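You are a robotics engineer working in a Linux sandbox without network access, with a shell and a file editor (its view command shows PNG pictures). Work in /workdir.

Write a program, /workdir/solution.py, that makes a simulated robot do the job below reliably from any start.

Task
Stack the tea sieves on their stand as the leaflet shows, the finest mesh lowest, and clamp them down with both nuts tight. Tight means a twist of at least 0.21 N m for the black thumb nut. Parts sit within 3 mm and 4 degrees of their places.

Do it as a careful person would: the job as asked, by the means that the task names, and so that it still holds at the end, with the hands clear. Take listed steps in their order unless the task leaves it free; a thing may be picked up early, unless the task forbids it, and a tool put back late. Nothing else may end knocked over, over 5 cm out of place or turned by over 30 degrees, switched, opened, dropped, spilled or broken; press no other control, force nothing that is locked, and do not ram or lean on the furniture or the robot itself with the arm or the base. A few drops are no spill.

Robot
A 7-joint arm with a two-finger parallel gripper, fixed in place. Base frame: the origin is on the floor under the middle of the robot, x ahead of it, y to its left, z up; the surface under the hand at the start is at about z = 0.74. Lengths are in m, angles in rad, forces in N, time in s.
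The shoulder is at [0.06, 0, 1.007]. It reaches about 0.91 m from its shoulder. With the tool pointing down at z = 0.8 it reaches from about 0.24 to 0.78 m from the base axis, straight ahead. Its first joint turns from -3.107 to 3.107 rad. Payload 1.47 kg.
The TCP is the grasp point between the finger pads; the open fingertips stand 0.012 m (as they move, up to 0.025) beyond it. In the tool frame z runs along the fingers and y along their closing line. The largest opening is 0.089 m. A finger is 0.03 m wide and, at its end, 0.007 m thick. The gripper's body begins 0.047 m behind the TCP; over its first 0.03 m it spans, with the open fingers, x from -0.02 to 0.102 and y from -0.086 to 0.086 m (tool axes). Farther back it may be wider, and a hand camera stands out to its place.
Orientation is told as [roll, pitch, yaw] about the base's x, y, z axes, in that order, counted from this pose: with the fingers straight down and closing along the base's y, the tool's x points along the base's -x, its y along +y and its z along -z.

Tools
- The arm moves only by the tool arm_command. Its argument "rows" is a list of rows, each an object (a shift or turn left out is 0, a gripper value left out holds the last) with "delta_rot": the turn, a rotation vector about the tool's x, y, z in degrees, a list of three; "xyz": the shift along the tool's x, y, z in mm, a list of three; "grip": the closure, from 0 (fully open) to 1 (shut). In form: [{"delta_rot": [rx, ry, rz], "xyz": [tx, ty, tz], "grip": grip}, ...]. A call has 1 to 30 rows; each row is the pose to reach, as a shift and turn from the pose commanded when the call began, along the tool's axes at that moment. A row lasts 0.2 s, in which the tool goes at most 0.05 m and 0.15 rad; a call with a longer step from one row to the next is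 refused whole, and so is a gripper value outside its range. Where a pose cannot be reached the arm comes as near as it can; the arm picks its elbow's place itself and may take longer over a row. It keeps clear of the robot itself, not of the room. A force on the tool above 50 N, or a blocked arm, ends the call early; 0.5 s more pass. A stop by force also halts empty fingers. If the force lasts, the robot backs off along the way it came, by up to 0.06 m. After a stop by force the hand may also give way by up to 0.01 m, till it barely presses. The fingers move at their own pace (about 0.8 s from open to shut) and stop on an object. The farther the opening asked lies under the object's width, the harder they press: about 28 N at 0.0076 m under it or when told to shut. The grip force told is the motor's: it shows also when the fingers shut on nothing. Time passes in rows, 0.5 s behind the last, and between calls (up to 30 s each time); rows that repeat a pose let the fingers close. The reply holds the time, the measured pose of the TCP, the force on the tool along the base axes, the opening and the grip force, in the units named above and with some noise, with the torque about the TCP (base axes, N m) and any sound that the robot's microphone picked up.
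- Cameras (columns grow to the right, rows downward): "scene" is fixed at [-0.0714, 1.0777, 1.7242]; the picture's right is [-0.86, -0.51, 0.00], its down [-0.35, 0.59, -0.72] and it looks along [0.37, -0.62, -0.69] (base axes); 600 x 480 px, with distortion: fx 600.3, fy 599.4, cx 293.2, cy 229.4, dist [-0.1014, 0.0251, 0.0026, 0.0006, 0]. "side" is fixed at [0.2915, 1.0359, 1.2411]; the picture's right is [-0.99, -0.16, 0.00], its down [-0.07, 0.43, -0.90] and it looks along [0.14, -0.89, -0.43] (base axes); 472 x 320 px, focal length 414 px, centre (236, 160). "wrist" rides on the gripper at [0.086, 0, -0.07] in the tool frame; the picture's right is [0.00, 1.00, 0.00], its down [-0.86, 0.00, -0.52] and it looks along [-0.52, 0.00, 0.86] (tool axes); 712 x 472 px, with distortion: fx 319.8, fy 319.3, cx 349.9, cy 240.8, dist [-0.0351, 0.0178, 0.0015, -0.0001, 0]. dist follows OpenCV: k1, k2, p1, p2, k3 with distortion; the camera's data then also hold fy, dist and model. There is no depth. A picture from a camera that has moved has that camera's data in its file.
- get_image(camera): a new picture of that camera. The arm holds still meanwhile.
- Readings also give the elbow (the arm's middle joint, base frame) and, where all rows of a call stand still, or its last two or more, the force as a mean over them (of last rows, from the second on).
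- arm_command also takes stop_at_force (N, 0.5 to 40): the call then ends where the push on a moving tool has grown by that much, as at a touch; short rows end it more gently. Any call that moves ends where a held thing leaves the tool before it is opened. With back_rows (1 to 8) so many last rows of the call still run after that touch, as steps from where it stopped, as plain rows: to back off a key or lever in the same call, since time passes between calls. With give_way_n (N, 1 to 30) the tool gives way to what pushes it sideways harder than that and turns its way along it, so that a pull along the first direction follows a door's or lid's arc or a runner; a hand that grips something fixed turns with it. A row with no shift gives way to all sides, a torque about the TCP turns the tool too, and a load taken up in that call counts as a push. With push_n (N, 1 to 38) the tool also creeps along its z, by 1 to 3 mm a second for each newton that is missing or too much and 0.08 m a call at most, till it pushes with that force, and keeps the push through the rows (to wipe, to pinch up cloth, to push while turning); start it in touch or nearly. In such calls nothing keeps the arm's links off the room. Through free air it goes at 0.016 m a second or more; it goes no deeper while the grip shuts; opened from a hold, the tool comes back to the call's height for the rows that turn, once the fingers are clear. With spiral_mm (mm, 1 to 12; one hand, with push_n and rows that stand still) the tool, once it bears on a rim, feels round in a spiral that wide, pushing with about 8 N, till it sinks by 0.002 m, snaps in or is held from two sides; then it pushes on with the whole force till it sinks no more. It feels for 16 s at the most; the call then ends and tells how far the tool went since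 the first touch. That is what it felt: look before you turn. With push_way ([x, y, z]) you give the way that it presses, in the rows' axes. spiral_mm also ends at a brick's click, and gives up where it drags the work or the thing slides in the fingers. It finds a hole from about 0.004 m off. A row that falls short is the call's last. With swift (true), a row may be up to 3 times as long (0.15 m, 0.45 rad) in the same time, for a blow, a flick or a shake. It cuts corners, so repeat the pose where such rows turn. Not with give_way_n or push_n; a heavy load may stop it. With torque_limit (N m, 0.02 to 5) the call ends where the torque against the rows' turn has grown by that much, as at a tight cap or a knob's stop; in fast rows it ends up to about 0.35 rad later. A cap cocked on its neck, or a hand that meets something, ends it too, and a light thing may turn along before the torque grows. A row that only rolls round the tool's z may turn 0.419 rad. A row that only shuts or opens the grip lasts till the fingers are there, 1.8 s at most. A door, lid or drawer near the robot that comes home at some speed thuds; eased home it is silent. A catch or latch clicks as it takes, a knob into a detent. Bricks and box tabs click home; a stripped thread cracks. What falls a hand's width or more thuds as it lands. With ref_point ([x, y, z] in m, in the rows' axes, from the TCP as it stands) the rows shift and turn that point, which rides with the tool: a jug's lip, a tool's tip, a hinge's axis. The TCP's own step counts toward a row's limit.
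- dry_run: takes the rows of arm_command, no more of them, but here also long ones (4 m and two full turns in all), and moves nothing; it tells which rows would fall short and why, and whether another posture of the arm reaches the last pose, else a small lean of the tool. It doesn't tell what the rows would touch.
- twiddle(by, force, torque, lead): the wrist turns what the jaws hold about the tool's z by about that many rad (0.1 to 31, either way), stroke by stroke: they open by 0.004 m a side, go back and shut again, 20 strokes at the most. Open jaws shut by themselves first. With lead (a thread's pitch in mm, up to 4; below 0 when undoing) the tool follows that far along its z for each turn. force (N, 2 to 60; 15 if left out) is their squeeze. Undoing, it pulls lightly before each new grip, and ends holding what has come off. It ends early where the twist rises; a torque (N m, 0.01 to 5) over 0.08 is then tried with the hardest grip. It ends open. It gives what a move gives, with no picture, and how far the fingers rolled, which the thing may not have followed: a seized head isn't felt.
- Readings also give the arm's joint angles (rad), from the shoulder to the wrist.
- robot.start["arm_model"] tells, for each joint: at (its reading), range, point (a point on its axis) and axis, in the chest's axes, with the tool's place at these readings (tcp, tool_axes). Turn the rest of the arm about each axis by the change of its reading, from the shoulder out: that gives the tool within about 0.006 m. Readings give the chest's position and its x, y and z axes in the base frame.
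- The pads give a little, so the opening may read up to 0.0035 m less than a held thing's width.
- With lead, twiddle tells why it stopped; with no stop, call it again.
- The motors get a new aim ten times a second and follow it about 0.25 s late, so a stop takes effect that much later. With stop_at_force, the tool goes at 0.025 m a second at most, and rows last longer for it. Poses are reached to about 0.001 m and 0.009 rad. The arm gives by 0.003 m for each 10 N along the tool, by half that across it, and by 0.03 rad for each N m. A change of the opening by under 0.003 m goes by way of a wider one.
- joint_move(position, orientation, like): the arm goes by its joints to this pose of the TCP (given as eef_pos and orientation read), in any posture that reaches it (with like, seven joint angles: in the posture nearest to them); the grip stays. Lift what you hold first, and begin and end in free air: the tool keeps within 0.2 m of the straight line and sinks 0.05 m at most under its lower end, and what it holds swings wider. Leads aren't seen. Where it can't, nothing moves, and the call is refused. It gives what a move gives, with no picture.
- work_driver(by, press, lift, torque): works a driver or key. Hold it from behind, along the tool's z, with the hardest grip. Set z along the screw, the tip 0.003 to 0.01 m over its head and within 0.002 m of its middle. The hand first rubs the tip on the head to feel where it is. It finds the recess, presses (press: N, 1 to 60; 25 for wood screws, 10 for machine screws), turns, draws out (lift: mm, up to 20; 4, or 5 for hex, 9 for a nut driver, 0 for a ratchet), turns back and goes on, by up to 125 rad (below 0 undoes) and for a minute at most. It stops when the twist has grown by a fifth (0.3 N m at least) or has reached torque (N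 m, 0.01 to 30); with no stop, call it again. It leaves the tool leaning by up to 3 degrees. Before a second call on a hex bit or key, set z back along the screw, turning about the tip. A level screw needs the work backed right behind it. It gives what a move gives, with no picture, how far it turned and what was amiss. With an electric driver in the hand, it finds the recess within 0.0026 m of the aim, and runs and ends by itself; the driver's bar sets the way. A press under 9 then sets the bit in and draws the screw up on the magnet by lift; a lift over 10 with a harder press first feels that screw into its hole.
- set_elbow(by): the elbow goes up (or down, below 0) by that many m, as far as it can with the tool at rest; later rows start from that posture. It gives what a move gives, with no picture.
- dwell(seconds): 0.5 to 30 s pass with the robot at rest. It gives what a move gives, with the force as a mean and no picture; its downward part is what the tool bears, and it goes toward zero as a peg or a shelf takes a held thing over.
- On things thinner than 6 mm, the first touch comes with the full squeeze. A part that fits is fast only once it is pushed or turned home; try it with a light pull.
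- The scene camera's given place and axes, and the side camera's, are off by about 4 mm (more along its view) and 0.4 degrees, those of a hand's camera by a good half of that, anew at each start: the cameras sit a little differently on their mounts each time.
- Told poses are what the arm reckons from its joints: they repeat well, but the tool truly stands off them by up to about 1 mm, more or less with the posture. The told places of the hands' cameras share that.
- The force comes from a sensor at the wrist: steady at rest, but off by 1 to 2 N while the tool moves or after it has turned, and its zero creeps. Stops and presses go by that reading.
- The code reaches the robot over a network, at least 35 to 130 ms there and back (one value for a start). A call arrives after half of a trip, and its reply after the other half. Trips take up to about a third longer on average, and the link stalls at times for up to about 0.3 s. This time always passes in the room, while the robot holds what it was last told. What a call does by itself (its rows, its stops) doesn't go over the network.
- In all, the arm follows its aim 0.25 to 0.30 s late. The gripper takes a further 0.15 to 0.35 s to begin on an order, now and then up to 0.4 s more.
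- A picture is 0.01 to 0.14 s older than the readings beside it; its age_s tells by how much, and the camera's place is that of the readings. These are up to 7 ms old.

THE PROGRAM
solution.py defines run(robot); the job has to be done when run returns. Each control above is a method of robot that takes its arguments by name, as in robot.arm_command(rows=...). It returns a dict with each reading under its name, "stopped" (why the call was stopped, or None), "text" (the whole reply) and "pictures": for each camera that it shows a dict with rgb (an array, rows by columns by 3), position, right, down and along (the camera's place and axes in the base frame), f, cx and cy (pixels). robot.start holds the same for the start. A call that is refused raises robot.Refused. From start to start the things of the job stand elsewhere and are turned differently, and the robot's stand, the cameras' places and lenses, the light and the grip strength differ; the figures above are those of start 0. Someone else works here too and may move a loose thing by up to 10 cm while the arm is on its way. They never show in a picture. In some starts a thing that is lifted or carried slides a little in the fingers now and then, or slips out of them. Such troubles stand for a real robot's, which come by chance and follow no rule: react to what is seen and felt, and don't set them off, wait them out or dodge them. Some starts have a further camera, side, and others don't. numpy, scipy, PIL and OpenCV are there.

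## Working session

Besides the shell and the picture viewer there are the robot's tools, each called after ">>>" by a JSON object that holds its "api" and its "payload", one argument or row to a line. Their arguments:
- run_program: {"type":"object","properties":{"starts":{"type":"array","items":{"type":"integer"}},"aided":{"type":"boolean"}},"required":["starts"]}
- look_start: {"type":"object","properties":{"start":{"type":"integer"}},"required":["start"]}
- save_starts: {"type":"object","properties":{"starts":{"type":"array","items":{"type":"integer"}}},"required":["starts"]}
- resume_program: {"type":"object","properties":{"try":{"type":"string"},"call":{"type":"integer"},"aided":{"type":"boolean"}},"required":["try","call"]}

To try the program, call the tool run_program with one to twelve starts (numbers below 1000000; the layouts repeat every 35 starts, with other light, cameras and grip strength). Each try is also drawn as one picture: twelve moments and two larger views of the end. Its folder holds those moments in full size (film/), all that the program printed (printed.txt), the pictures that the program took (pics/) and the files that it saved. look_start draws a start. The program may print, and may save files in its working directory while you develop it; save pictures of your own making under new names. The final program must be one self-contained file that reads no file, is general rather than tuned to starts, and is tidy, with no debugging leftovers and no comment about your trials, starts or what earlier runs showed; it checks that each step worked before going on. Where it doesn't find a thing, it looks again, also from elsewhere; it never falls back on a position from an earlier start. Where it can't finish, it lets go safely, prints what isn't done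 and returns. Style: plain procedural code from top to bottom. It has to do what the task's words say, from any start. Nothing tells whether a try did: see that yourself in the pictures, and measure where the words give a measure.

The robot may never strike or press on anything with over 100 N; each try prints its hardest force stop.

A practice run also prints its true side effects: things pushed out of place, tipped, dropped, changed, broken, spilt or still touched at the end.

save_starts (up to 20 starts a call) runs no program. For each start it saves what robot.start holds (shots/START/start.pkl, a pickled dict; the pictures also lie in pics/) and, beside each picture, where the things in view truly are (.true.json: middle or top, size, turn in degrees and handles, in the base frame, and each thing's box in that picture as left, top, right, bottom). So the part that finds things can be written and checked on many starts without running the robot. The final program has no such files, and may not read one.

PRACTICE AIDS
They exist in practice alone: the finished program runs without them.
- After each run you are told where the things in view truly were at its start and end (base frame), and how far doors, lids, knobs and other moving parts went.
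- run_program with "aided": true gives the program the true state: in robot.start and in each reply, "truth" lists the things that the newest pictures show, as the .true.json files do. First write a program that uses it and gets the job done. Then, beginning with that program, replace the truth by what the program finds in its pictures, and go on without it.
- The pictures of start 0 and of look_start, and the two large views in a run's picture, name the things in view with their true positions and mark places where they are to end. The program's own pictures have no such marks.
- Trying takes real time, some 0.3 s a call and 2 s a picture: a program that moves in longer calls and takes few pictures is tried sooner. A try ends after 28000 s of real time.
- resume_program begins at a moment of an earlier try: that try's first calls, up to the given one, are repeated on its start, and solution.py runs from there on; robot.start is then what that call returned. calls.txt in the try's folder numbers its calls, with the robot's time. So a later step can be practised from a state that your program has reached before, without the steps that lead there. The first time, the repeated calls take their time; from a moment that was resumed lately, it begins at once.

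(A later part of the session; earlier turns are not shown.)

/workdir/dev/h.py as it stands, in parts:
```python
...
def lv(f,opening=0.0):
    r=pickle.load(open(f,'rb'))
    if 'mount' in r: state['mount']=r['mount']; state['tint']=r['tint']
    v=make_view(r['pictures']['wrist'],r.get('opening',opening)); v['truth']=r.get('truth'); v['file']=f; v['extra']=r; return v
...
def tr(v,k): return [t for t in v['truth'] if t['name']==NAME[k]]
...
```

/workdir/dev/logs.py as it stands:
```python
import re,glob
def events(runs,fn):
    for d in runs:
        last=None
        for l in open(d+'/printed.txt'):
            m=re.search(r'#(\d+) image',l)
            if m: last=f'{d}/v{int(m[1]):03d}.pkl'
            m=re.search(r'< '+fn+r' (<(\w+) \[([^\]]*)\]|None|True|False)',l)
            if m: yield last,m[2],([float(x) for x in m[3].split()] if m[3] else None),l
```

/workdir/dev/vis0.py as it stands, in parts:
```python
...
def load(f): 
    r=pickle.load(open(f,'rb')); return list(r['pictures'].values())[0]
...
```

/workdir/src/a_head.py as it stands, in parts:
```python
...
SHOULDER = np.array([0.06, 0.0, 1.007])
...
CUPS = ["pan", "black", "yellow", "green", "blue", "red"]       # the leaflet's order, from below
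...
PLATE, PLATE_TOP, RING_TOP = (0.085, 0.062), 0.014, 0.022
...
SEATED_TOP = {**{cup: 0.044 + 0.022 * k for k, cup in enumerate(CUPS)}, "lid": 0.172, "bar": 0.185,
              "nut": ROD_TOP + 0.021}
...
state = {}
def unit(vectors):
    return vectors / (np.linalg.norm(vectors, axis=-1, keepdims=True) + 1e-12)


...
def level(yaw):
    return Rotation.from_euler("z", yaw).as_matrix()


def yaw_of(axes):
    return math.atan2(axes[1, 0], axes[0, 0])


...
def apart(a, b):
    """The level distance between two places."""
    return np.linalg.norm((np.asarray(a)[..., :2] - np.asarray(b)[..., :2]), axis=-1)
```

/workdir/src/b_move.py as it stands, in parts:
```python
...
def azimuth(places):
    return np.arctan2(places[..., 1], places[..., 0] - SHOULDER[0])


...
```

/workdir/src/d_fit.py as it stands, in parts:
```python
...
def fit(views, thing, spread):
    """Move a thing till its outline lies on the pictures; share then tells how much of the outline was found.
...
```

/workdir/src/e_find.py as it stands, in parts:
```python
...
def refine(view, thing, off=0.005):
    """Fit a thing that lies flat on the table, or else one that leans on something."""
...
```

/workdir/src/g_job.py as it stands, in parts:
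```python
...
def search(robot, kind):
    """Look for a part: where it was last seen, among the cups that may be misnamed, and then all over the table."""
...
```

```bash
cd /workdir; cp solution.py dev/last_solution.py; printf 'def run(robot):\n    pass\n' > solution.py; awk '/> start_nut/{n++} n==1' runs/018_start13/printed.txt | grep -E "#.*pos|>" | head -38 | cut -c1-130
```

```text
  > start_nut  <plan nut side=0 grasp=[ 0.6076  0.1451  0.7695 -1.8069] over=[ 0.5102  0.3793  0.9785 -1.6   ] cost=0.24>
    #186 t=256.6 arm_c 1  pos=[0.5102 0.3794 0.974 ] w=0.0269 F=[ 0.3 -0.1 -0.3] Mz=0.000 j7=-1.536  
    #187 t=259.4 arm_c 14 {'stop_at_force': 4} pos=[0.5113 0.3781 0.962 ] w=0.0269 F=[ 0.9 -2.3 -3.8] Mz=0.020 j7=-1.529 STOP stop
    #188 t=262.5 arm_c 11 {'push_n': 5} pos=[0.5112 0.3788 0.9609] w=0.0269 F=[-0.2 -2.3  4.2] Mz=0.020 j7=2.512  
    #189 t=264.9 arm_c 7 {'stop_at_force': 5} pos=[0.5112 0.3788 0.9609] w=0.0269 F=[ 3.4  0.1 -0.3] Mz=-0.020 j7=2.508 STOP stopp
  > run_down  -1
    #190 t=266.1 arm_c 1  pos=[0.5102 0.3799 0.9611] w=0.0440 F=[-0.1 -0.1  0. ] Mz=0.010 j7=2.512  
    #191 t=269.3 arm_c 13  pos=[0.5105 0.38   0.9613] w=0.0440 F=[-0.1 -0.3 -0.1] Mz=0.030 j7=-2.527  
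    #192 t=270.1 arm_c 1  pos=[0.5116 0.3787 0.9613] w=0.0440 F=[-0.3 -0.4 -0.4] Mz=0.020 j7=-2.525  
    #193 t=272.1 arm_c 1  pos=[0.5116 0.3788 0.9612] w=0.0269 F=[ 0.  -0.4 -0.5] Mz=0.030 j7=-2.525  
    #194 t=275.5 arm_c 14 {'torque_limit': 0.2} pos=[0.5114 0.3791 0.9599] w=0.0269 F=[1.  2.9 0.2] Mz=0.010 j7=2.618  
    #195 t=276.7 arm_c 1  pos=[0.5113 0.3791 0.9612] w=0.0440 F=[0.1 0.3 0. ] Mz=-0.010 j7=2.609  
    #196 t=280.0 arm_c 13  pos=[0.5108 0.3789 0.9604] w=0.0440 F=[-0.4 -0.1  0. ] Mz=0.010 j7=-2.423  
    #197 t=280.8 arm_c 1  pos=[0.5111 0.3787 0.9593] w=0.0440 F=[-0.2  0.3 -0.1] Mz=0.010 j7=-2.417  
    #198 t=282.2 arm_c 1  pos=[0.5111 0.3787 0.9591] w=0.0269 F=[0.2 0.7 0.2] Mz=0.010 j7=-2.417  
    #199 t=285.4 arm_c 13 {'torque_limit': 0.2} pos=[0.5113 0.3787 0.9584] w=0.0269 F=[ 0.4 -0.2  0. ] Mz=-0.010 j7=2.613  
    #200 t=286.6 arm_c 1  pos=[0.5113 0.3789 0.9598] w=0.0440 F=[0.4 0.1 0.4] Mz=-0.020 j7=2.613  
    #201 t=290.2 arm_c 13  pos=[0.5115 0.3787 0.96  ] w=0.0440 F=[0.6 0.1 0.2] Mz=-0.010 j7=-2.421  
    #202 t=291.0 arm_c 1  pos=[0.5118 0.3787 0.9587] w=0.0440 F=[ 0.3  0.  -0.1] Mz=-0.010 j7=-2.417  
    #203 t=292.9 arm_c 1  pos=[0.5118 0.3787 0.9587] w=0.0269 F=[ 0.2 -0.4 -0.2] Mz=0.000 j7=-2.417  
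    #204 t=296.1 arm_c 13 {'torque_limit': 0.2} pos=[0.5114 0.379  0.9579] w=0.0269 F=[0.4 2.8 0.1] Mz=0.020 j7=2.615  
    #205 t=297.7 arm_c 1  pos=[0.5113 0.3781 0.9591] w=0.0440 F=[ 0.1  0.5 -0.1] Mz=-0.010 j7=2.606  
    #206 t=300.9 arm_c 13  pos=[0.5109 0.3793 0.9589] w=0.0440 F=[0.  0.  0.2] Mz=0.000 j7=-2.421  
    #207 t=301.8 arm_c 1  pos=[0.5111 0.3791 0.9579] w=0.0440 F=[-0.3 -0.3  0.1] Mz=0.010 j7=-2.416  
    #208 t=303.8 arm_c 1  pos=[0.5112 0.3787 0.9578] w=0.0269 F=[ 0.1 -0.4  0.3] Mz=-0.010 j7=-2.416  
    #209 t=307.1 arm_c 13 {'torque_limit': 0.2} pos=[0.5111 0.3788 0.9567] w=0.0269 F=[ 0.4  0.4 -0.3] Mz=0.010 j7=2.611  
    #210 t=308.3 arm_c 1  pos=[0.5112 0.3786 0.9579] w=0.0440 F=[0.4 0.4 0. ] Mz=-0.030 j7=2.613  
    #211 t=311.5 arm_c 13  pos=[0.511  0.3788 0.9576] w=0.0440 F=[-0.2  0.4  0.1] Mz=0.000 j7=-2.419  
    #212 t=312.3 arm_c 1  pos=[0.5113 0.3784 0.9565] w=0.0440 F=[0.2 0.1 0.3] Mz=-0.010 j7=-2.417  
    #213 t=314.3 arm_c 1  pos=[0.5112 0.3784 0.9565] w=0.0269 F=[-0.2  0.3  0.1] Mz=0.010 j7=-2.417  
    #214 t=317.5 arm_c 13 {'torque_limit': 0.2} pos=[0.5112 0.3787 0.9556] w=0.0269 F=[-0.1  0.4  0. ] Mz=-0.050 j7=2.339  
  #215 t=318.7 arm_c 1  pos=[0.5111 0.3787 0.9565] w=0.0440 F=[0.3 0.1 0. ] Mz=-0.020 j7=2.339  
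  #216 t=319.9 arm_c 3  pos=[0.5114 0.3792 1.0071] w=0.0440 F=[ 0.4  0.4 -0.1] Mz=-0.030 j7=2.346  
> screw_on  1
  > gauge_stand 
    #217 t=320.9 arm_c 2  pos=[0.5113 0.3787 1.06  ] w=0.0440 F=[ 0.1  0.5 -0.3] Mz=-0.040 j7=2.351  
    #218 t=325.4 joint 0  pos=[0.4655 0.3944 1.0604] w=0.0440 F=[0.1 0.5 0.1] Mz=-0.040 j7=-0.908  
    #219 t=327.1 arm_c 3  pos=[0.4657 0.3945 0.9856] w=0.0000 F=[0.1 0.5 0.2] Mz=-0.020 j7=-0.902  
```

>>> {"api": "resume_program", "payload": {
  "try": "runs/018_start4",
  "call": 229
}}

```text
start 4: the program ran to its end; ended at 336 s after 0 calls; force stops 0; side effects: none; picture: runs/022_start4/film.png
truly, at the start (base frame, m): sieve stand middle [0.38, 0.351, 0.836], turned -40.0 degrees; sieve pan middle [0.597, 0.109, 0.754], turned 141.0 degrees; black test sieve middle [0.185, 0.29, 0.754], turned 168.0 degrees; yellow test sieve middle [0.436, 0.147, 0.754], turned 135.0 degrees; green test sieve middle [0.192, 0.619, 0.754], turned 107.0 degrees; blue test sieve middle [0.582, 0.308, 0.754], turned 114.0 degrees; red test sieve middle [0.271, 0.495, 0.754], turned -133.0 degrees; sieve lid middle [0.075, 0.513, 0.752], turned 116.0 degrees; clamp bar middle [0.303, 0.195, 0.754], turned 85.0 degrees; black thumb nut middle [0.56, -0.049, 0.75], turned -163.0 degrees; black thumb nut middle [0.731, 0.149, 0.75], turned -1.0 degrees
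truly, at the end (base frame, m): sieve stand middle [0.38, 0.351, 0.836], turned -40.0 degrees; sieve pan middle [0.379, 0.352, 0.77], turned -175.0 degrees; black test sieve middle [0.38, 0.351, 0.792], turned 136.0 degrees; yellow test sieve middle [0.381, 0.352, 0.814], turned -179.0 degrees; green test sieve middle [0.382, 0.351, 0.836], turned 64.0 degrees; blue test sieve middle [0.382, 0.351, 0.858], turned 130.0 degrees; red test sieve middle [0.383, 0.351, 0.88], turned 92.0 degrees; sieve lid middle [0.382, 0.351, 0.9], turned 71.0 degrees; clamp bar middle [0.381, 0.351, 0.911], turned 140.0 degrees; black thumb nut middle [0.56, -0.049, 0.75], turned -163.0 degrees; black thumb nut middle [0.43, 0.309, 0.937], turned 5.0 degrees; sieve leaflet middle [0.4, 0.719, 0.873], turned -55.0 degrees; travel set leaflet middle [0.81, 0.45, 0.873], turned 135.0 degrees
```

>>> {"api": "resume_program", "payload": {
  "try": "runs/018_start4",
  "call": 207
}}

```text
start 4: the program ran to its end; ended at 291 s after 0 calls; force stops 0; side effects: none; picture: runs/023_start4/film.png
truly, at the start (base frame, m): sieve stand middle [0.38, 0.351, 0.836], turned -40.0 degrees; sieve pan middle [0.597, 0.109, 0.754], turned 141.0 degrees; black test sieve middle [0.185, 0.29, 0.754], turned 168.0 degrees; yellow test sieve middle [0.436, 0.147, 0.754], turned 135.0 degrees; green test sieve middle [0.192, 0.619, 0.754], turned 107.0 degrees; blue test sieve middle [0.582, 0.308, 0.754], turned 114.0 degrees; red test sieve middle [0.271, 0.495, 0.754], turned -133.0 degrees; sieve lid middle [0.075, 0.513, 0.752], turned 116.0 degrees; clamp bar middle [0.303, 0.195, 0.754], turned 85.0 degrees; black thumb nut middle [0.56, -0.049, 0.75], turned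 -163.0 degrees; black thumb nut middle [0.731, 0.149, 0.75], turned -1.0 degrees
truly, at the end (base frame, m): sieve stand middle [0.38, 0.351, 0.836], turned -40.0 degrees; sieve pan middle [0.379, 0.352, 0.77], turned -175.0 degrees; black test sieve middle [0.38, 0.352, 0.792], turned 136.0 degrees; yellow test sieve middle [0.381, 0.352, 0.814], turned -179.0 degrees; green test sieve middle [0.382, 0.351, 0.836], turned 64.0 degrees; blue test sieve middle [0.382, 0.351, 0.858], turned 130.0 degrees; red test sieve middle [0.383, 0.351, 0.88], turned 92.0 degrees; sieve lid middle [0.383, 0.351, 0.9], turned 71.0 degrees; clamp bar middle [0.381, 0.351, 0.911], turned 140.0 degrees; black thumb nut middle [0.56, -0.049, 0.75], turned -163.0 degrees; black thumb nut middle [0.43, 0.309, 0.941], turned 132.0 degrees; sieve leaflet middle [0.4, 0.719, 0.873], turned -55.0 degrees; travel set leaflet middle [0.81, 0.45, 0.873], turned 135.0 degrees
```

```bash
cd /workdir; grep -h -A4 "> start_nut" runs/018_start*/printed.txt | grep -E "arm_c 7" | cut -c1-150
```

```text
    #175 t=271.0 arm_c 7 {'stop_at_force': 5} pos=[0.5031 0.3662 0.9602] w=0.0267 F=[ 1.6 -2.  -4.2] Mz=0.000 j7=2.506  
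    #222 t=370.4 arm_c 7 {'stop_at_force': 5} pos=[0.41   0.4601 0.9604] w=0.0267 F=[-1.7  2.2 -2.6] Mz=-0.030 j7=2.527  
    #187 t=268.1 arm_c 7 {'stop_at_force': 5} pos=[0.3392 0.4249 0.9602] w=0.0267 F=[-0.2 -1.4 -1. ] Mz=-0.020 j7=2.608 STOP stopped in row 7: the for
    #234 t=365.8 arm_c 7 {'stop_at_force': 5} pos=[0.2458 0.5186 0.9619] w=0.0267 F=[ 0.  -0.5 -1.1] Mz=-0.010 j7=2.599 STOP stopped in row 7: the for
    #189 t=264.9 arm_c 7 {'stop_at_force': 5} pos=[0.5112 0.3788 0.9609] w=0.0269 F=[ 3.4  0.1 -0.3] Mz=-0.020 j7=2.508 STOP stopped in row 7: the for
    #236 t=356.3 arm_c 7 {'stop_at_force': 5} pos=[0.4146 0.4698 0.9612] w=0.0269 F=[ 1.3  3.  -0.2] Mz=0.030 j7=2.506 STOP stopped in row 7: the forc
    #179 t=246.8 arm_c 7 {'stop_at_force': 5} pos=[0.5732 0.2966 0.9604] w=0.0266 F=[-0.4 -1.3 -1.2] Mz=-0.030 j7=2.461 STOP stopped in row 7: the for
    #226 t=341.2 arm_c 7 {'stop_at_force': 5} pos=[0.4797 0.3901 0.9599] w=0.0266 F=[-0.4 -1.1 -1.2] Mz=-0.030 j7=2.555 STOP stopped in row 7: the for
    #206 t=289.4 arm_c 7 {'stop_at_force': 5} pos=[0.4295 0.3083 0.9603] w=0.0268 F=[-0.1 -2.8  0.4] Mz=-0.010 j7=2.595 STOP stopped in row 6: the for
    #253 t=378.1 arm_c 7 {'stop_at_force': 5} pos=[0.3288 0.3938 0.9605] w=0.0268 F=[ 0.2 -1.8 -1.2] Mz=-0.030 j7=2.599 STOP stopped in row 5: the for
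    #229 t=306.7 arm_c 7 {'stop_at_force': 5} pos=[0.5053 0.3384 0.9603] w=0.0268 F=[-0.4 -0.1 -1.1] Mz=-0.030 j7=2.525 STOP stopped in row 7: the for
    #276 t=404.5 arm_c 7 {'stop_at_force': 5} pos=[0.396  0.4122 0.96  ] w=0.0268 F=[-0.6 -0.2 -1. ] Mz=-0.030 j7=2.587 STOP stopped in row 7: the for
    #195 t=277.3 arm_c 7 {'stop_at_force': 5} pos=[0.5733 0.3663 0.9605] w=0.0267 F=[ 1.6 -3.  -2.5] Mz=0.020 j7=2.456  
    #242 t=369.7 arm_c 7 {'stop_at_force': 5} pos=[0.48   0.46   0.9604] w=0.0267 F=[-0.6 -2.4 -2.6] Mz=-0.040 j7=2.515  
```

>>> {"api": "resume_program", "payload": {
  "try": "runs/018_start4",
  "call": 205
}}

```text
start 4: the program ran to its end; ended at 288 s after 0 calls; force stops 0; side effects: sieves nut1 is still touched; picture: runs/024_start4/film.png
truly, at the start (base frame, m): sieve stand middle [0.38, 0.351, 0.836], turned -40.0 degrees; sieve pan middle [0.597, 0.109, 0.754], turned 141.0 degrees; black test sieve middle [0.185, 0.29, 0.754], turned 168.0 degrees; yellow test sieve middle [0.436, 0.147, 0.754], turned 135.0 degrees; green test sieve middle [0.192, 0.619, 0.754], turned 107.0 degrees; blue test sieve middle [0.582, 0.308, 0.754], turned 114.0 degrees; red test sieve middle [0.271, 0.495, 0.754], turned -133.0 degrees; sieve lid middle [0.075, 0.513, 0.752], turned 116.0 degrees; clamp bar middle [0.303, 0.195, 0.754], turned 85.0 degrees; black thumb nut middle [0.56, -0.049, 0.75], turned -163.0 degrees; black thumb nut middle [0.731, 0.149, 0.75], turned -1.0 degrees
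truly, at the end (base frame, m): sieve stand middle [0.38, 0.351, 0.836], turned -40.0 degrees; sieve pan middle [0.379, 0.352, 0.77], turned -175.0 degrees; black test sieve middle [0.38, 0.351, 0.792], turned 136.0 degrees; yellow test sieve middle [0.381, 0.352, 0.814], turned -179.0 degrees; green test sieve middle [0.382, 0.351, 0.836], turned 64.0 degrees; blue test sieve middle [0.382, 0.351, 0.858], turned 130.0 degrees; red test sieve middle [0.383, 0.351, 0.88], turned 92.0 degrees; sieve lid middle [0.383, 0.351, 0.9], turned 71.0 degrees; clamp bar middle [0.381, 0.351, 0.911], turned 140.0 degrees; black thumb nut middle [0.56, -0.049, 0.75], turned -163.0 degrees; black thumb nut middle [0.43, 0.309, 0.941], turned 132.0 degrees; sieve leaflet middle [0.4, 0.719, 0.873], turned -55.0 degrees; travel set leaflet middle [0.81, 0.45, 0.873], turned 135.0 degrees
```

>>> {"api": "resume_program", "payload": {
  "try": "runs/018_start4",
  "call": 204
}}

```text
start 4: the program ran to its end; ended at 285 s after 0 calls; force stops 0; side effects: sieves nut1 is still touched; picture: runs/025_start4/film.png
truly, at the start (base frame, m): sieve stand middle [0.38, 0.351, 0.836], turned -40.0 degrees; sieve pan middle [0.597, 0.109, 0.754], turned 141.0 degrees; black test sieve middle [0.185, 0.29, 0.754], turned 168.0 degrees; yellow test sieve middle [0.436, 0.147, 0.754], turned 135.0 degrees; green test sieve middle [0.192, 0.619, 0.754], turned 107.0 degrees; blue test sieve middle [0.582, 0.308, 0.754], turned 114.0 degrees; red test sieve middle [0.271, 0.495, 0.754], turned -133.0 degrees; sieve lid middle [0.075, 0.513, 0.752], turned 116.0 degrees; clamp bar middle [0.303, 0.195, 0.754], turned 85.0 degrees; black thumb nut middle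 [0.56, -0.049, 0.75], turned -163.0 degrees; black thumb nut middle [0.731, 0.149, 0.75], turned -1.0 degrees
truly, at the end (base frame, m): sieve stand middle [0.38, 0.351, 0.836], turned -40.0 degrees; sieve pan middle [0.379, 0.352, 0.77], turned -175.0 degrees; black test sieve middle [0.38, 0.351, 0.792], turned 136.0 degrees; yellow test sieve middle [0.381, 0.352, 0.814], turned -179.0 degrees; green test sieve middle [0.382, 0.351, 0.836], turned 64.0 degrees; blue test sieve middle [0.382, 0.351, 0.858], turned 130.0 degrees; red test sieve middle [0.383, 0.351, 0.88], turned 92.0 degrees; sieve lid middle [0.383, 0.351, 0.9], turned 71.0 degrees; clamp bar middle [0.381, 0.351, 0.911], turned 140.0 degrees; black thumb nut middle [0.56, -0.049, 0.75], turned -163.0 degrees; black thumb nut middle [0.43, 0.309, 0.942], turned 12.0 degrees; sieve leaflet middle [0.4, 0.719, 0.873], turned -55.0 degrees; travel set leaflet middle [0.81, 0.45, 0.873], turned 135.0 degrees
```

```bash
cd /workdir; cat > dev/t33.py <<'E'
from h import *
import re
for d in sorted(glob.glob(sys.argv[1])):
    L=open(d+'/printed.txt').read().split('\n')
    for i,l in enumerate(L):
        if '> start_nut' not in l: continue
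        over=np.array([float(x) for x in re.search(r'over=\[([^\]]*)\]',l)[1].split()])
        P=lambda l:np.array([float(x) for x in re.search(r'pos=\[([^\]]*)\]',l)[1].split()])
        F=lambda l:np.array([float(x) for x in re.search(r'F=\[([^\]]*)\]',l)[1].split()])
        pre=P(L[i+1]); t=P(L[i+2])
        rest=[P(x) for x in L[i:i+32] if 'torque_limit' in x]
        if not rest: continue
        rest=np.mean(rest,0)
        g=[x for x in L[:i] if '< gauge_stand' in x][-1]
        S=re.search(r'TRUE \[\[([^\]]*)\] yaw=([-\d.]+)',g); St=np.array([float(x) for x in S[1].split(',')]); yaw=np.radians(float(S[2]))
        E=re.search(r'<stand \[([^\]]*)\] yaw=([-\d.]+)',g); Se=np.array([float(x) for x in E[1].split()])
        R=level(azimuth(over)); f=lambda x:'%5.1f,%5.1f'%tuple((x[:3]@R)[:2]*1000)
        rodway=unit((over[:3]-Se)*(1,1,0))
        print(d[-8:],'r=%.2f'%apart(over,SHOULDER),'pre-aim',f(pre-over[:3]),'touch-aim',f(t-over[:3]),'z %.4f'%t[2],'rest-aim',f(rest-over[:3]),'rodway',f(rodway/1000),'stand true-est',f(St-Se),'F',F(L[i+2]))
E
python dev/t33.py 'runs/01[58]_start*'
```

```text
5_start0 r=0.43 pre-aim  -0.2, -0.3 touch-aim   0.4, -1.0 z 0.9609 rest-aim   0.1, -0.4 rodway  -0.1, -1.0 stand true-est   1.4, -0.3 F [ 0.2 -0.4  0.2]
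5_start1 r=0.54 pre-aim   0.2, -0.4 touch-aim   0.5, -0.3 z 0.9615 rest-aim  -0.4, -1.6 rodway   0.3, -0.9 stand true-est   0.5, -1.2 F [ 1.   0.1 -0.3]
5_start1 r=0.51 pre-aim  -0.1, -0.6 touch-aim   0.2, -1.2 z 0.9614 rest-aim  -0.1, -1.2 rodway  -0.1,  1.0 stand true-est   0.2, -1.3 F [0.1 0.4 0.4]
_start12 r=0.54 pre-aim  -0.2, -0.3 touch-aim  -0.5,  0.1 z 0.9614 rest-aim  -0.1,  0.4 rodway  -1.0, -0.0 stand true-est  -0.3, -0.2 F [0.  0.2 0.1]
_start12 r=0.67 pre-aim  -0.3, -0.3 touch-aim  -0.6, -0.3 z 0.9620 rest-aim  -0.1,  0.1 rodway   1.0,  0.0 stand true-est  -0.3, -0.2 F [-0.2  0.1 -0.3]
5_start7 r=0.55 pre-aim   0.4,  0.3 touch-aim   1.6, -0.1 z 0.9617 rest-aim   0.2, -1.0 rodway   1.0, -0.2 stand true-est   2.0, -0.7 F [ 5.7  0.  -3.7]
5_start7 r=0.42 pre-aim  -0.1,  0.1 touch-aim   1.6,  0.1 z 0.9614 rest-aim   0.4, -0.5 rodway  -1.0,  0.2 stand true-est   1.0, -0.7 F [ 0.2 -0.1  0.2]
_start10 r=0.57 pre-aim   0.2,  0.4 touch-aim   0.2, -1.0 z 0.9612 rest-aim   0.3, -1.1 rodway   0.1, -1.0 stand true-est   0.3, -0.3 F [ 0.7 -0.4  0. ]
_start10 r=0.58 pre-aim  -0.1, -0.4 touch-aim  -0.2,  0.6 z 0.9612 rest-aim  -0.2,  0.6 rodway   0.1,  1.0 stand true-est   0.3,  1.6 F [-0.2  0.3 -0.2]
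_start11 r=0.51 pre-aim  -0.1, -0.1 touch-aim  -0.9, -0.3 z 0.9611 rest-aim  -1.0, -0.4 rodway  -0.2, -1.0 stand true-est  -1.0,  0.3 F [-0.6 -1.2  0.6]
_start11 r=0.55 pre-aim   0.4, -0.4 touch-aim  -0.4, -0.7 z 0.9628 rest-aim  -0.3, -0.6 rodway   0.4,  0.9 stand true-est  -0.1, -0.1 F [ 0.4 -0.3 -0.1]
_start13 r=0.59 pre-aim   0.1,  0.1 touch-aim   0.1, -1.6 z 0.9620 rest-aim   0.5, -1.0 rodway   0.1, -1.0 stand true-est   0.4, -1.0 F [ 0.9 -2.3 -3.8]
_start13 r=0.59 pre-aim   0.1, -0.4 touch-aim   0.2, -0.5 z 0.9622 rest-aim   0.4,  0.6 rodway   0.1,  1.0 stand true-est   0.5,  0.3 F [ 0.3 -0.1  0.5]
8_start2 r=0.59 pre-aim   0.2,  0.5 touch-aim  -0.1, -0.3 z 0.9612 rest-aim  -0.1, -0.6 rodway   0.3, -1.0 stand true-est   0.1, -1.3 F [ 0.2 -0.3 -0.2]
8_start2 r=0.57 pre-aim   0.2, -0.3 touch-aim  -0.3, -0.4 z 0.9609 rest-aim  -0.6, -0.8 rodway  -0.0,  1.0 stand true-est  -0.1, -1.6 F [-0.6 -1.6  0.9]
8_start4 r=0.48 pre-aim   0.4, -0.1 touch-aim   0.1, -1.0 z 0.9613 rest-aim  -0.2, -1.7 rodway   0.2, -1.0 stand true-est   0.4, -2.3 F [ 0.5 -1.9  0.6]
8_start4 r=0.48 pre-aim   0.3, -0.5 touch-aim   0.1,  0.2 z 0.9619 rest-aim  -0.2, -0.4 rodway   0.1,  1.0 stand true-est  -0.7, -1.4 F [-0.2 -0.2 -0.6]
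8_start8 r=0.56 pre-aim   0.0, -0.1 touch-aim   0.3,  0.7 z 0.9610 rest-aim   0.1,  0.5 rodway   0.3, -0.9 stand true-est   0.3,  0.4 F [-0.1  0.4  0.2]
8_start8 r=0.53 pre-aim  -0.0,  0.2 touch-aim  -0.1,  0.7 z 0.9607 rest-aim  -0.4,  0.0 rodway  -0.1,  1.0 stand true-est   0.6,  0.1 F [-1.1 -0.2  0.6]
8_start9 r=0.63 pre-aim   0.1, -0.1 touch-aim   0.1, -0.8 z 0.9614 rest-aim  -0.2, -1.8 rodway   0.2, -1.0 stand true-est   0.5, -1.2 F [ 0.6 -0.6  0.2]
8_start9 r=0.62 pre-aim   0.2,  0.1 touch-aim  -0.0, -0.4 z 0.9611 rest-aim  -0.3, -0.8 rodway   0.0,  1.0 stand true-est   0.3, -0.4 F [ 0.4 -0.8 -3.3]
```

```bash
cd /workdir; cat > dev/t34.py <<'E'
from h import *
from logs import events
import re
runs=sorted(glob.glob('runs/018_start*'))
E={}
for d in runs:
    for fn in ('recognise','in_hand'):
      for f,k,p,l in events([d],fn):
        if k is None: continue
        v=lv(f); T=[np.array(t['centre']) for t in tr(v,k)]
        if not T: continue
        if fn=='in_hand':
            p=np.array([float(x) for x in re.search(r'world=\[([^\]]*)\]',l)[1].split()])
        T=min(T,key=lambda t:apart(t,p))
        R=level(yaw_of(v['tool'][1])); 
        E.setdefault((fn,k if k not in CUPS else 'cup'),[]).append(((p-T)@R)[:2]*1000)
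for k,e in E.items(): print(k,len(e),np.mean(e,0).round(2),np.std(e,0).round(2))
# per-view stand estimates in gauges
rows=[]
for d in runs:
    L=open(d+'/printed.txt').read().split('\n'); n=0
    for i,l in enumerate(L):
        if '< gauge_stand' in l:
            fs=[f"{d}/v{int(re.search(r'#(\d+)',x)[1]):03d}.pkl" for x in L[i-4:i] if 'image' in x]
            state['done']=['bar'] if n>=2 else []; state['nuts']={-1:0} if n==3 else {}; state['stack']=RING_TOP if n==0 else .172
            S=np.array([float(x) for x in re.search(r'<stand \[([^\]]*)\] yaw=([-\d.]+)',l)[1].split()]); yaw=float(re.search(r'<stand \[([^\]]*)\] yaw=([-\d.]+)',l)[2])
            for f in fs:
                v=lv(f); s=fit([v],dict(kind='stand',place=S,axes=level(np.radians(yaw))),(.001,.001,.001,.004,.004,.005))
                T=np.array(tr(v,'stand')[0]['centre']); T[2]=0.933
                rows.append([n,*((s['place']-T)@level(yaw_of(v['tool'][1]))*1000),s['share']])
            n+=1
rows=np.array(rows)
for n in range(4): r=rows[rows[:,0]==n]; print('gauge',n,len(r),r[:,1:].mean(0).round(2),r[:,1:].std(0).round(2))
E
python dev/t34.py
```

```text
('recognise', 'cup') 78 [ 0.52 -0.12] [0.72 2.32]
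('recognise', 'lid') 15 [0.21 0.14] [0.5  0.55]
('recognise', 'bar') 11 [ 0.77 -0.01] [0.47 0.52]
('recognise', 'nut') 14 [0.32 0.29] [0.49 0.4 ]
('in_hand', 'cup') 150 [-0.12  0.1 ] [0.63 0.57]
('in_hand', 'lid') 33 [-0.22  0.06] [0.64 0.54]
('in_hand', 'bar') 18 [ 0.43 -0.24] [0.54 0.36]
('in_hand', 'nut') 14 [0.28 0.  ] [0.84 0.43]
gauge 0 24 [0.63 0.05 0.31 0.89] [0.61 0.62 0.27 0.04]
gauge 1 24 [0.64 0.05 0.86 0.9 ] [0.64 0.63 0.25 0.04]
gauge 2 14 [ 0.91 -0.05  0.35  0.71] [0.82 0.87 0.27 0.05]
gauge 3 14 [ 0.16  0.24 -0.25  0.66] [0.85 0.6  0.49 0.04]
```

```bash
cd /workdir; cat > dev/t35.py <<'E'
from h import *
from logs import events
import re
runs=sorted(glob.glob('runs/018_start*'))
items=[]
for d in runs:
    for fn in ('recognise','in_hand','on_stack'):
      for f,k,p,l in list(events([d],fn)):
        if k is None or (fn=='in_hand' and k=='nut'): continue
        v=lv(f); T=tr(v,k)
        if fn=='in_hand': p=np.array([float(x) for x in re.search(r'world=\[([^\]]*)\]',l)[1].split()])
        if not T or (fn=='in_hand' and p[2]<0.83 and k!='pan') or (fn=='recognise' and (p[2]>0.78 or k in('yellow','blue','black'))): continue
        T=min(T,key=lambda t:apart(t['centre'],p))
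        if T['tilt']>2 or apart(T['centre'],p)>0.004: continue
        items.append((fn,k,np.array(p),T,dict(v,rgb=None,extra=None),v['extra']['stand']))
print(len(items))
def ev(dm,dcy):
    E={}
    for fn,k,p,T,v,stand in items:
        A=v['tool'][1]
        # the mount takes up the part of a shift of cy that shows at the fingers
        v=dict(v,position=v['position']+A@np.array(dm)/1000+v['axes'][:,1]*dcy/320*0.105,cy=v['cy']+dcy); R=level(yaw_of(A)); kk=k if k not in CUPS else 'cup'
        C=np.array([*T['centre'][:2],T['foot_top_z'][1]])
        t=dict(kind=k,place=p,axes=level(np.radians(T['yaw'])))
        if fn=='recognise': t=refine(v,t,0.002)
        elif fn=='in_hand': t=fit([v],dict(t,axes=R),(0.002,0.0005,0.004,0.03,0.06,0))
        else:
            t=fit([v],t,(0.001,0.001,0.002,0,0,0))
            state['stand']=stand; state['stack']=min(SEATED_TOP[k],.172); state['done']=[]; state['nuts']={}
            s=fit([v],stand,(0.002,0.002,0,0,0,0.015)); S=np.array([*tr(v,'stand')[0]['centre'][:2],0.933]); E.setdefault(('track','stand'),[]).append((s['place']-S)@R*1000)
        E.setdefault((fn[:5],kk),[]).append((t['place']-C)@R*1000)
    print(dm,dcy,' '.join('%s-%s %.2f,%.2f,%.1f(%.2f) |'%(*k,*np.mean(e,0),np.std(e,0)[0]) for k,e in sorted(E.items())),flush=True)
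for dm,dcy in [((0,0,0),0),((0,0,0),-0.5),((0,0,0),-1),((0,0,0),1),((0,0,0.5),0)]: ev(dm,dcy)
E
python dev/t35.py
```

```text
278
(0, 0, 0) 0 in_ha-bar 0.47,-0.16,0.1(0.47) | in_ha-cup -0.12,0.17,-0.7(0.64) | in_ha-lid -0.21,0.12,0.0(0.64) | on_st-bar 0.66,-0.13,-0.7(0.72) | on_st-cup 0.32,0.16,-0.2(0.68) | on_st-lid 0.01,0.15,-0.0(0.57) | recog-bar 0.78,-0.01,0.0(0.47) | recog-cup 0.63,0.05,0.0(0.77) | recog-lid 0.15,0.14,0.0(0.52) | recog-nut 0.31,0.29,0.0(0.49) | track-stand 0.57,0.20,0.0(0.84) |
(0, 0, 0) -0.5 in_ha-bar 0.52,-0.16,0.1(0.47) | in_ha-cup -0.10,0.17,-0.7(0.63) | in_ha-lid -0.20,0.12,0.0(0.64) | on_st-bar 0.65,-0.13,-0.7(0.72) | on_st-cup 0.28,0.15,-0.1(0.68) | on_st-lid -0.05,0.15,0.0(0.56) | recog-bar 0.76,-0.01,0.0(0.47) | recog-cup 0.58,0.05,0.0(0.77) | recog-lid 0.06,0.14,0.0(0.51) | recog-nut 0.22,0.29,0.0(0.49) | track-stand 0.49,0.20,0.0(0.83) |
(0, 0, 0) -1 in_ha-bar 0.57,-0.16,0.1(0.47) | in_ha-cup -0.09,0.17,-0.7(0.64) | in_ha-lid -0.19,0.12,0.1(0.64) | on_st-bar 0.63,-0.13,-0.7(0.72) | on_st-cup 0.25,0.15,-0.0(0.68) | on_st-lid -0.10,0.15,0.1(0.56) | recog-bar 0.74,-0.01,0.0(0.46) | recog-cup 0.53,0.05,0.0(0.77) | recog-lid -0.02,0.14,0.0(0.51) | recog-nut 0.12,0.29,0.0(0.49) | track-stand 0.40,0.21,0.0(0.82) |
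(0, 0, 0) 1 in_ha-bar 0.38,-0.16,0.1(0.47) | in_ha-cup -0.16,0.17,-0.7(0.64) | in_ha-lid -0.23,0.11,-0.0(0.63) | on_st-bar 0.70,-0.13,-0.8(0.73) | on_st-cup 0.38,0.17,-0.4(0.67) | on_st-lid 0.12,0.15,-0.2(0.56) | recog-bar 0.82,-0.01,0.0(0.47) | recog-cup 0.74,0.05,0.0(0.77) | recog-lid 0.32,0.15,0.0(0.52) | recog-nut 0.50,0.29,0.0(0.49) | track-stand 0.73,0.21,0.0(0.90) |
(0, 0, 0.5) 0 in_ha-bar 0.47,-0.16,-0.2(0.47) | in_ha-cup -0.12,0.17,-1.2(0.64) | in_ha-lid -0.21,0.11,-0.5(0.64) | on_st-bar 0.68,-0.13,-0.9(0.73) | on_st-cup 0.33,0.16,-0.7(0.68) | on_st-lid 0.02,0.14,-0.5(0.56) | recog-bar 0.75,-0.01,0.0(0.47) | recog-cup 0.70,0.07,-0.1(0.77) | recog-lid 0.29,0.15,0.0(0.52) | recog-nut 0.58,0.28,0.0(0.49) | track-stand 0.59,0.19,0.0(0.83) |
```

```bash
cd /workdir; cat > dev/t36.py <<'E'
import sys,glob,pickle,numpy as np,re
for d in sorted(glob.glob(sys.argv[1])):
    L=open(d+'/printed.txt').read()
    seen={}
    for f in sorted(glob.glob(d+'/v*.pkl')):
        n=int(f[-7:-4]); ctx=re.findall(r'> (stack  \w+|screw_on  -?1|survey|gauge_stand)',L[:L.find(f'#{n} image')])
        cur=[c for c in ctx if c[:3] in('sta','scr','sur')]; cur=cur[-1] if cur else ''
        for t in pickle.load(open(f,'rb'))['truth'] or []:
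            if not re.search('sieve (pan|lid|stand)|test sieve|clamp bar|thumb nut',t['name']): continue
            c=np.array(t['centre']); old=seen.setdefault(t['name'],[])
            if t['foot_top_z'][0]>0.745: continue
            near=[o for o in old if np.linalg.norm(o[0]-c)<0.006]
            if near: near[0][1]=n; continue
            if len(old)>=(2 if 'nut' in t['name'] else 1): print(d[-10:],t['name'],'moved to',c,'at',n,cur,'| before',[(list(o[0][:2]),o[1]) for o in old])
            old.append([c,n])
E
python dev/t36.py 'runs/01[58]_start*' | sed 's/np.float64//g' | cut -c1-200
```

```text
015_start0 sieve pan moved to [ 0.532 -0.187  0.754] at 36 stack  pan | before [([(0.567), (-0.23)], 26)]
015_start0 clamp bar moved to [0.356 0.172 0.754] at 247 stack  bar | before [([(0.342), (0.099)], 241)]
015_start0 black thumb nut moved to [ 0.363 -0.174  0.75 ] at 451 screw_on  1 | before [([(0.353), (-0.273)], 441), ([(0.438), (-0.227)], 330)]
015_start1 red test sieve moved to [0.323 0.507 0.754] at 132 survey | before [([(0.338), (0.552)], 122)]
15_start12 sieve lid moved to [0.501 0.331 0.752] at 143 stack  lid | before [([(0.482), (0.349)], 133)]
15_start12 sieve lid moved to [0.613 0.24  0.752] at 156 stack  lid | before [([(0.482), (0.349)], 133), ([(0.501), (0.331)], 146)]
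15_start12 black thumb nut moved to [ 0.752 -0.169  0.75 ] at 426 screw_on  1 | before [([(0.584), (-0.242)], 313), ([(0.717), (-0.236)], 418)]
18_start11 red test sieve moved to [0.144 0.555 0.754] at 114 stack  red | before [([(0.178), (0.614)], 104)]
18_start14 sieve pan moved to [ 0.665 -0.329  0.754] at 37 stack  pan | before [([(0.722), (-0.411)], 27)]
18_start14 black test sieve moved to [0.44  0.236 0.754] at 68 stack  black | before [([(0.406), (0.186)], 64)]
18_start14 black test sieve moved to [0.462 0.266 0.754] at 72 stack  black | before [([(0.406), (0.186)], 64), ([(0.44), (0.236)], 68)]
18_start14 clamp bar moved to [ 0.412 -0.087  0.754] at 188 stack  bar | before [([(0.431), (-0.024)], 178)]
018_start2 sieve pan moved to [0.848 0.178 0.754] at 25 stack  pan | before [([(0.78), (0.13)], 21)]
018_start6 clamp bar moved to [0.263 0.344 0.751] at 166 stack  bar | before [([(0.26), (0.289)], 156)]
```

```bash
cd /workdir; awk '/#61 /,/#76 /' runs/018_start14/printed.txt | sed -E 's/ STAND.*//' | cut -c1-190; grep -B3 -A3 "#426 image" runs/015_start12/printed.txt | cut -c1-200
```

```text
    #61 t=88.0 arm_c 7 {'stop_at_force': 5} pos=[ 0.5944 -0.0644  0.7919] w=0.0043 F=[-0.3 -0.2 -1.2] Mz=0.020 j7=-0.035 STOP stopped in row 7: the force on the tool changed by as much as wa
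  < lower_in None  cpu=0.3
  #62 t=89.4 arm_c 1  pos=[ 0.5943 -0.0643  0.7924] w=0.0180 F=[0.3 0.1 0.2] Mz=0.000 j7=-0.035  
  #63 t=90.7 arm_c 3  pos=[ 0.5942 -0.064   0.8427] w=0.0180 F=[0.1 0.3 0. ] Mz=0.000 j7=-0.047  
  > check_seat  pan
    #64 image
    < on_stack <pan [ 0.596  -0.0159  0.7846] yaw=-1.3 tilt=0.9 sh=0.91> TRUE [[0.596, -0.016, 0.77] yaw=80.0 tilt=0]
    < is_seated True TRUE [[0.596, -0.016, 0.77] yaw=80.0 tilt=0]
  < check_seat True <stand [ 0.5959 -0.0154  0.933 ] yaw=-1.3 tilt=0.0 sh=0.72> TRUE [[0.595, -0.016, 0.836] yaw=179.0 tilt=0] cpu=0.1
< stack True  cpu=3.5
> stack  black
  > pick_up  black 0
    < make_plan <plan black side=1 grasp=[0.4313 0.2305 0.774  1.1021] over=[0.597  0.034  0.834  0.0862] cost=0.64>  cpu=0.6
    #65 t=93.0 arm_c 5  pos=[ 0.5934 -0.0643  1.0598] w=0.0180 F=[ 0.3  0.  -0.6] Mz=0.010 j7=-0.072  
    #66 t=95.1 joint 0  pos=[0.4139 0.2405 1.0606] w=0.0180 F=[ 0.2 -0.1  0. ] Mz=0.010 j7=1.107  
    #67 t=96.8 arm_c 6  pos=[0.4146 0.2405 0.8345] w=0.0220 F=[0.1 0.1 0.4] Mz=0.010 j7=1.108  
    #68 image
    < recognise <black [0.43   0.2191 0.768 ] yaw=0.0 tilt=0.0 sh=1.00> TRUE [[0.44, 0.236, 0.754] yaw=38.0 tilt=0]
    < make_plan <plan black side=1 grasp=[0.4439 0.2665 0.774  0.8916] over=[0.597  0.034  0.834  0.0862] cost=0.64>  cpu=0.6
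    #69 t=99.4 arm_c 5  pos=[0.4144 0.2402 1.0602] w=0.0220 F=[0.1 0.2 0.2] Mz=0.010 j7=1.098  
    #70 t=100.4 joint 0  pos=[0.4246 0.2727 1.0607] w=0.0220 F=[-0.1 -0.4  0.2] Mz=0.010 j7=0.89  
    #71 t=102.2 arm_c 6  pos=[0.4242 0.2718 0.834 ] w=0.0220 F=[ 0.  -0.1  0.2] Mz=0.010 j7=0.906  
    #72 image
    < recognise <black [0.4629 0.2665 0.768 ] yaw=0.0 tilt=0.0 sh=1.00> TRUE [[0.462, 0.266, 0.754] yaw=38.0 tilt=0]
    < make_plan <plan black side=1 grasp=[0.5062 0.2902 0.774  1.6468] over=[0.597  0.034  0.834  0.0862] cost=0.68>  cpu=0.5
    #73 t=104.7 arm_c 5  pos=[0.4239 0.2713 1.0604] w=0.0220 F=[ 0.1  0.2 -0.6] Mz=0.000 j7=0.887  
    #74 t=106.3 joint 0  pos=[0.4969 0.3074 1.0607] w=0.0220 F=[-0.6 -0.3  0.1] Mz=0.020 j7=1.655  
    #75 t=108.1 arm_c 6  pos=[0.4966 0.3075 0.8342] w=0.0220 F=[0.  0.  0.5] Mz=0.020 j7=1.646  
    #76 image
    #423 t=670.6 arm_c 7  pos=[ 0.7168 -0.2363  1.0592] w=0.0437 F=[ 0.1 -0.1 -0.2] Mz=0.000 j7=-1.527  
    #424 t=671.6 joint 0  pos=[ 0.7102 -0.2557  1.0602] w=0.0437 F=[ 0.  -0.3  0. ] Mz=0.010 j7=-1.529  
    #425 t=673.7 arm_c 7  pos=[ 0.7096 -0.2549  0.8288] w=0.0437 F=[-0.3 -0.2 -0.1] Mz=-0.010 j7=-1.52  
    #426 image
    < recognise None TRUE [[0.6, 0.025, 0.935] yaw=-131.0 tilt=0] [[0.752, -0.169, 0.75] yaw=-86.0 tilt=0] STAND [[0.666, 0.029, 0.836] yaw=-176.0 tilt=0] cpu=0.3
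    > search  nut
      #427 t=677.0 arm_c 6  pos=[ 0.71   -0.2544  1.0585] w=0.0437 F=[0.3 0.  0.2] Mz=0.000 j7=-1.522  
```

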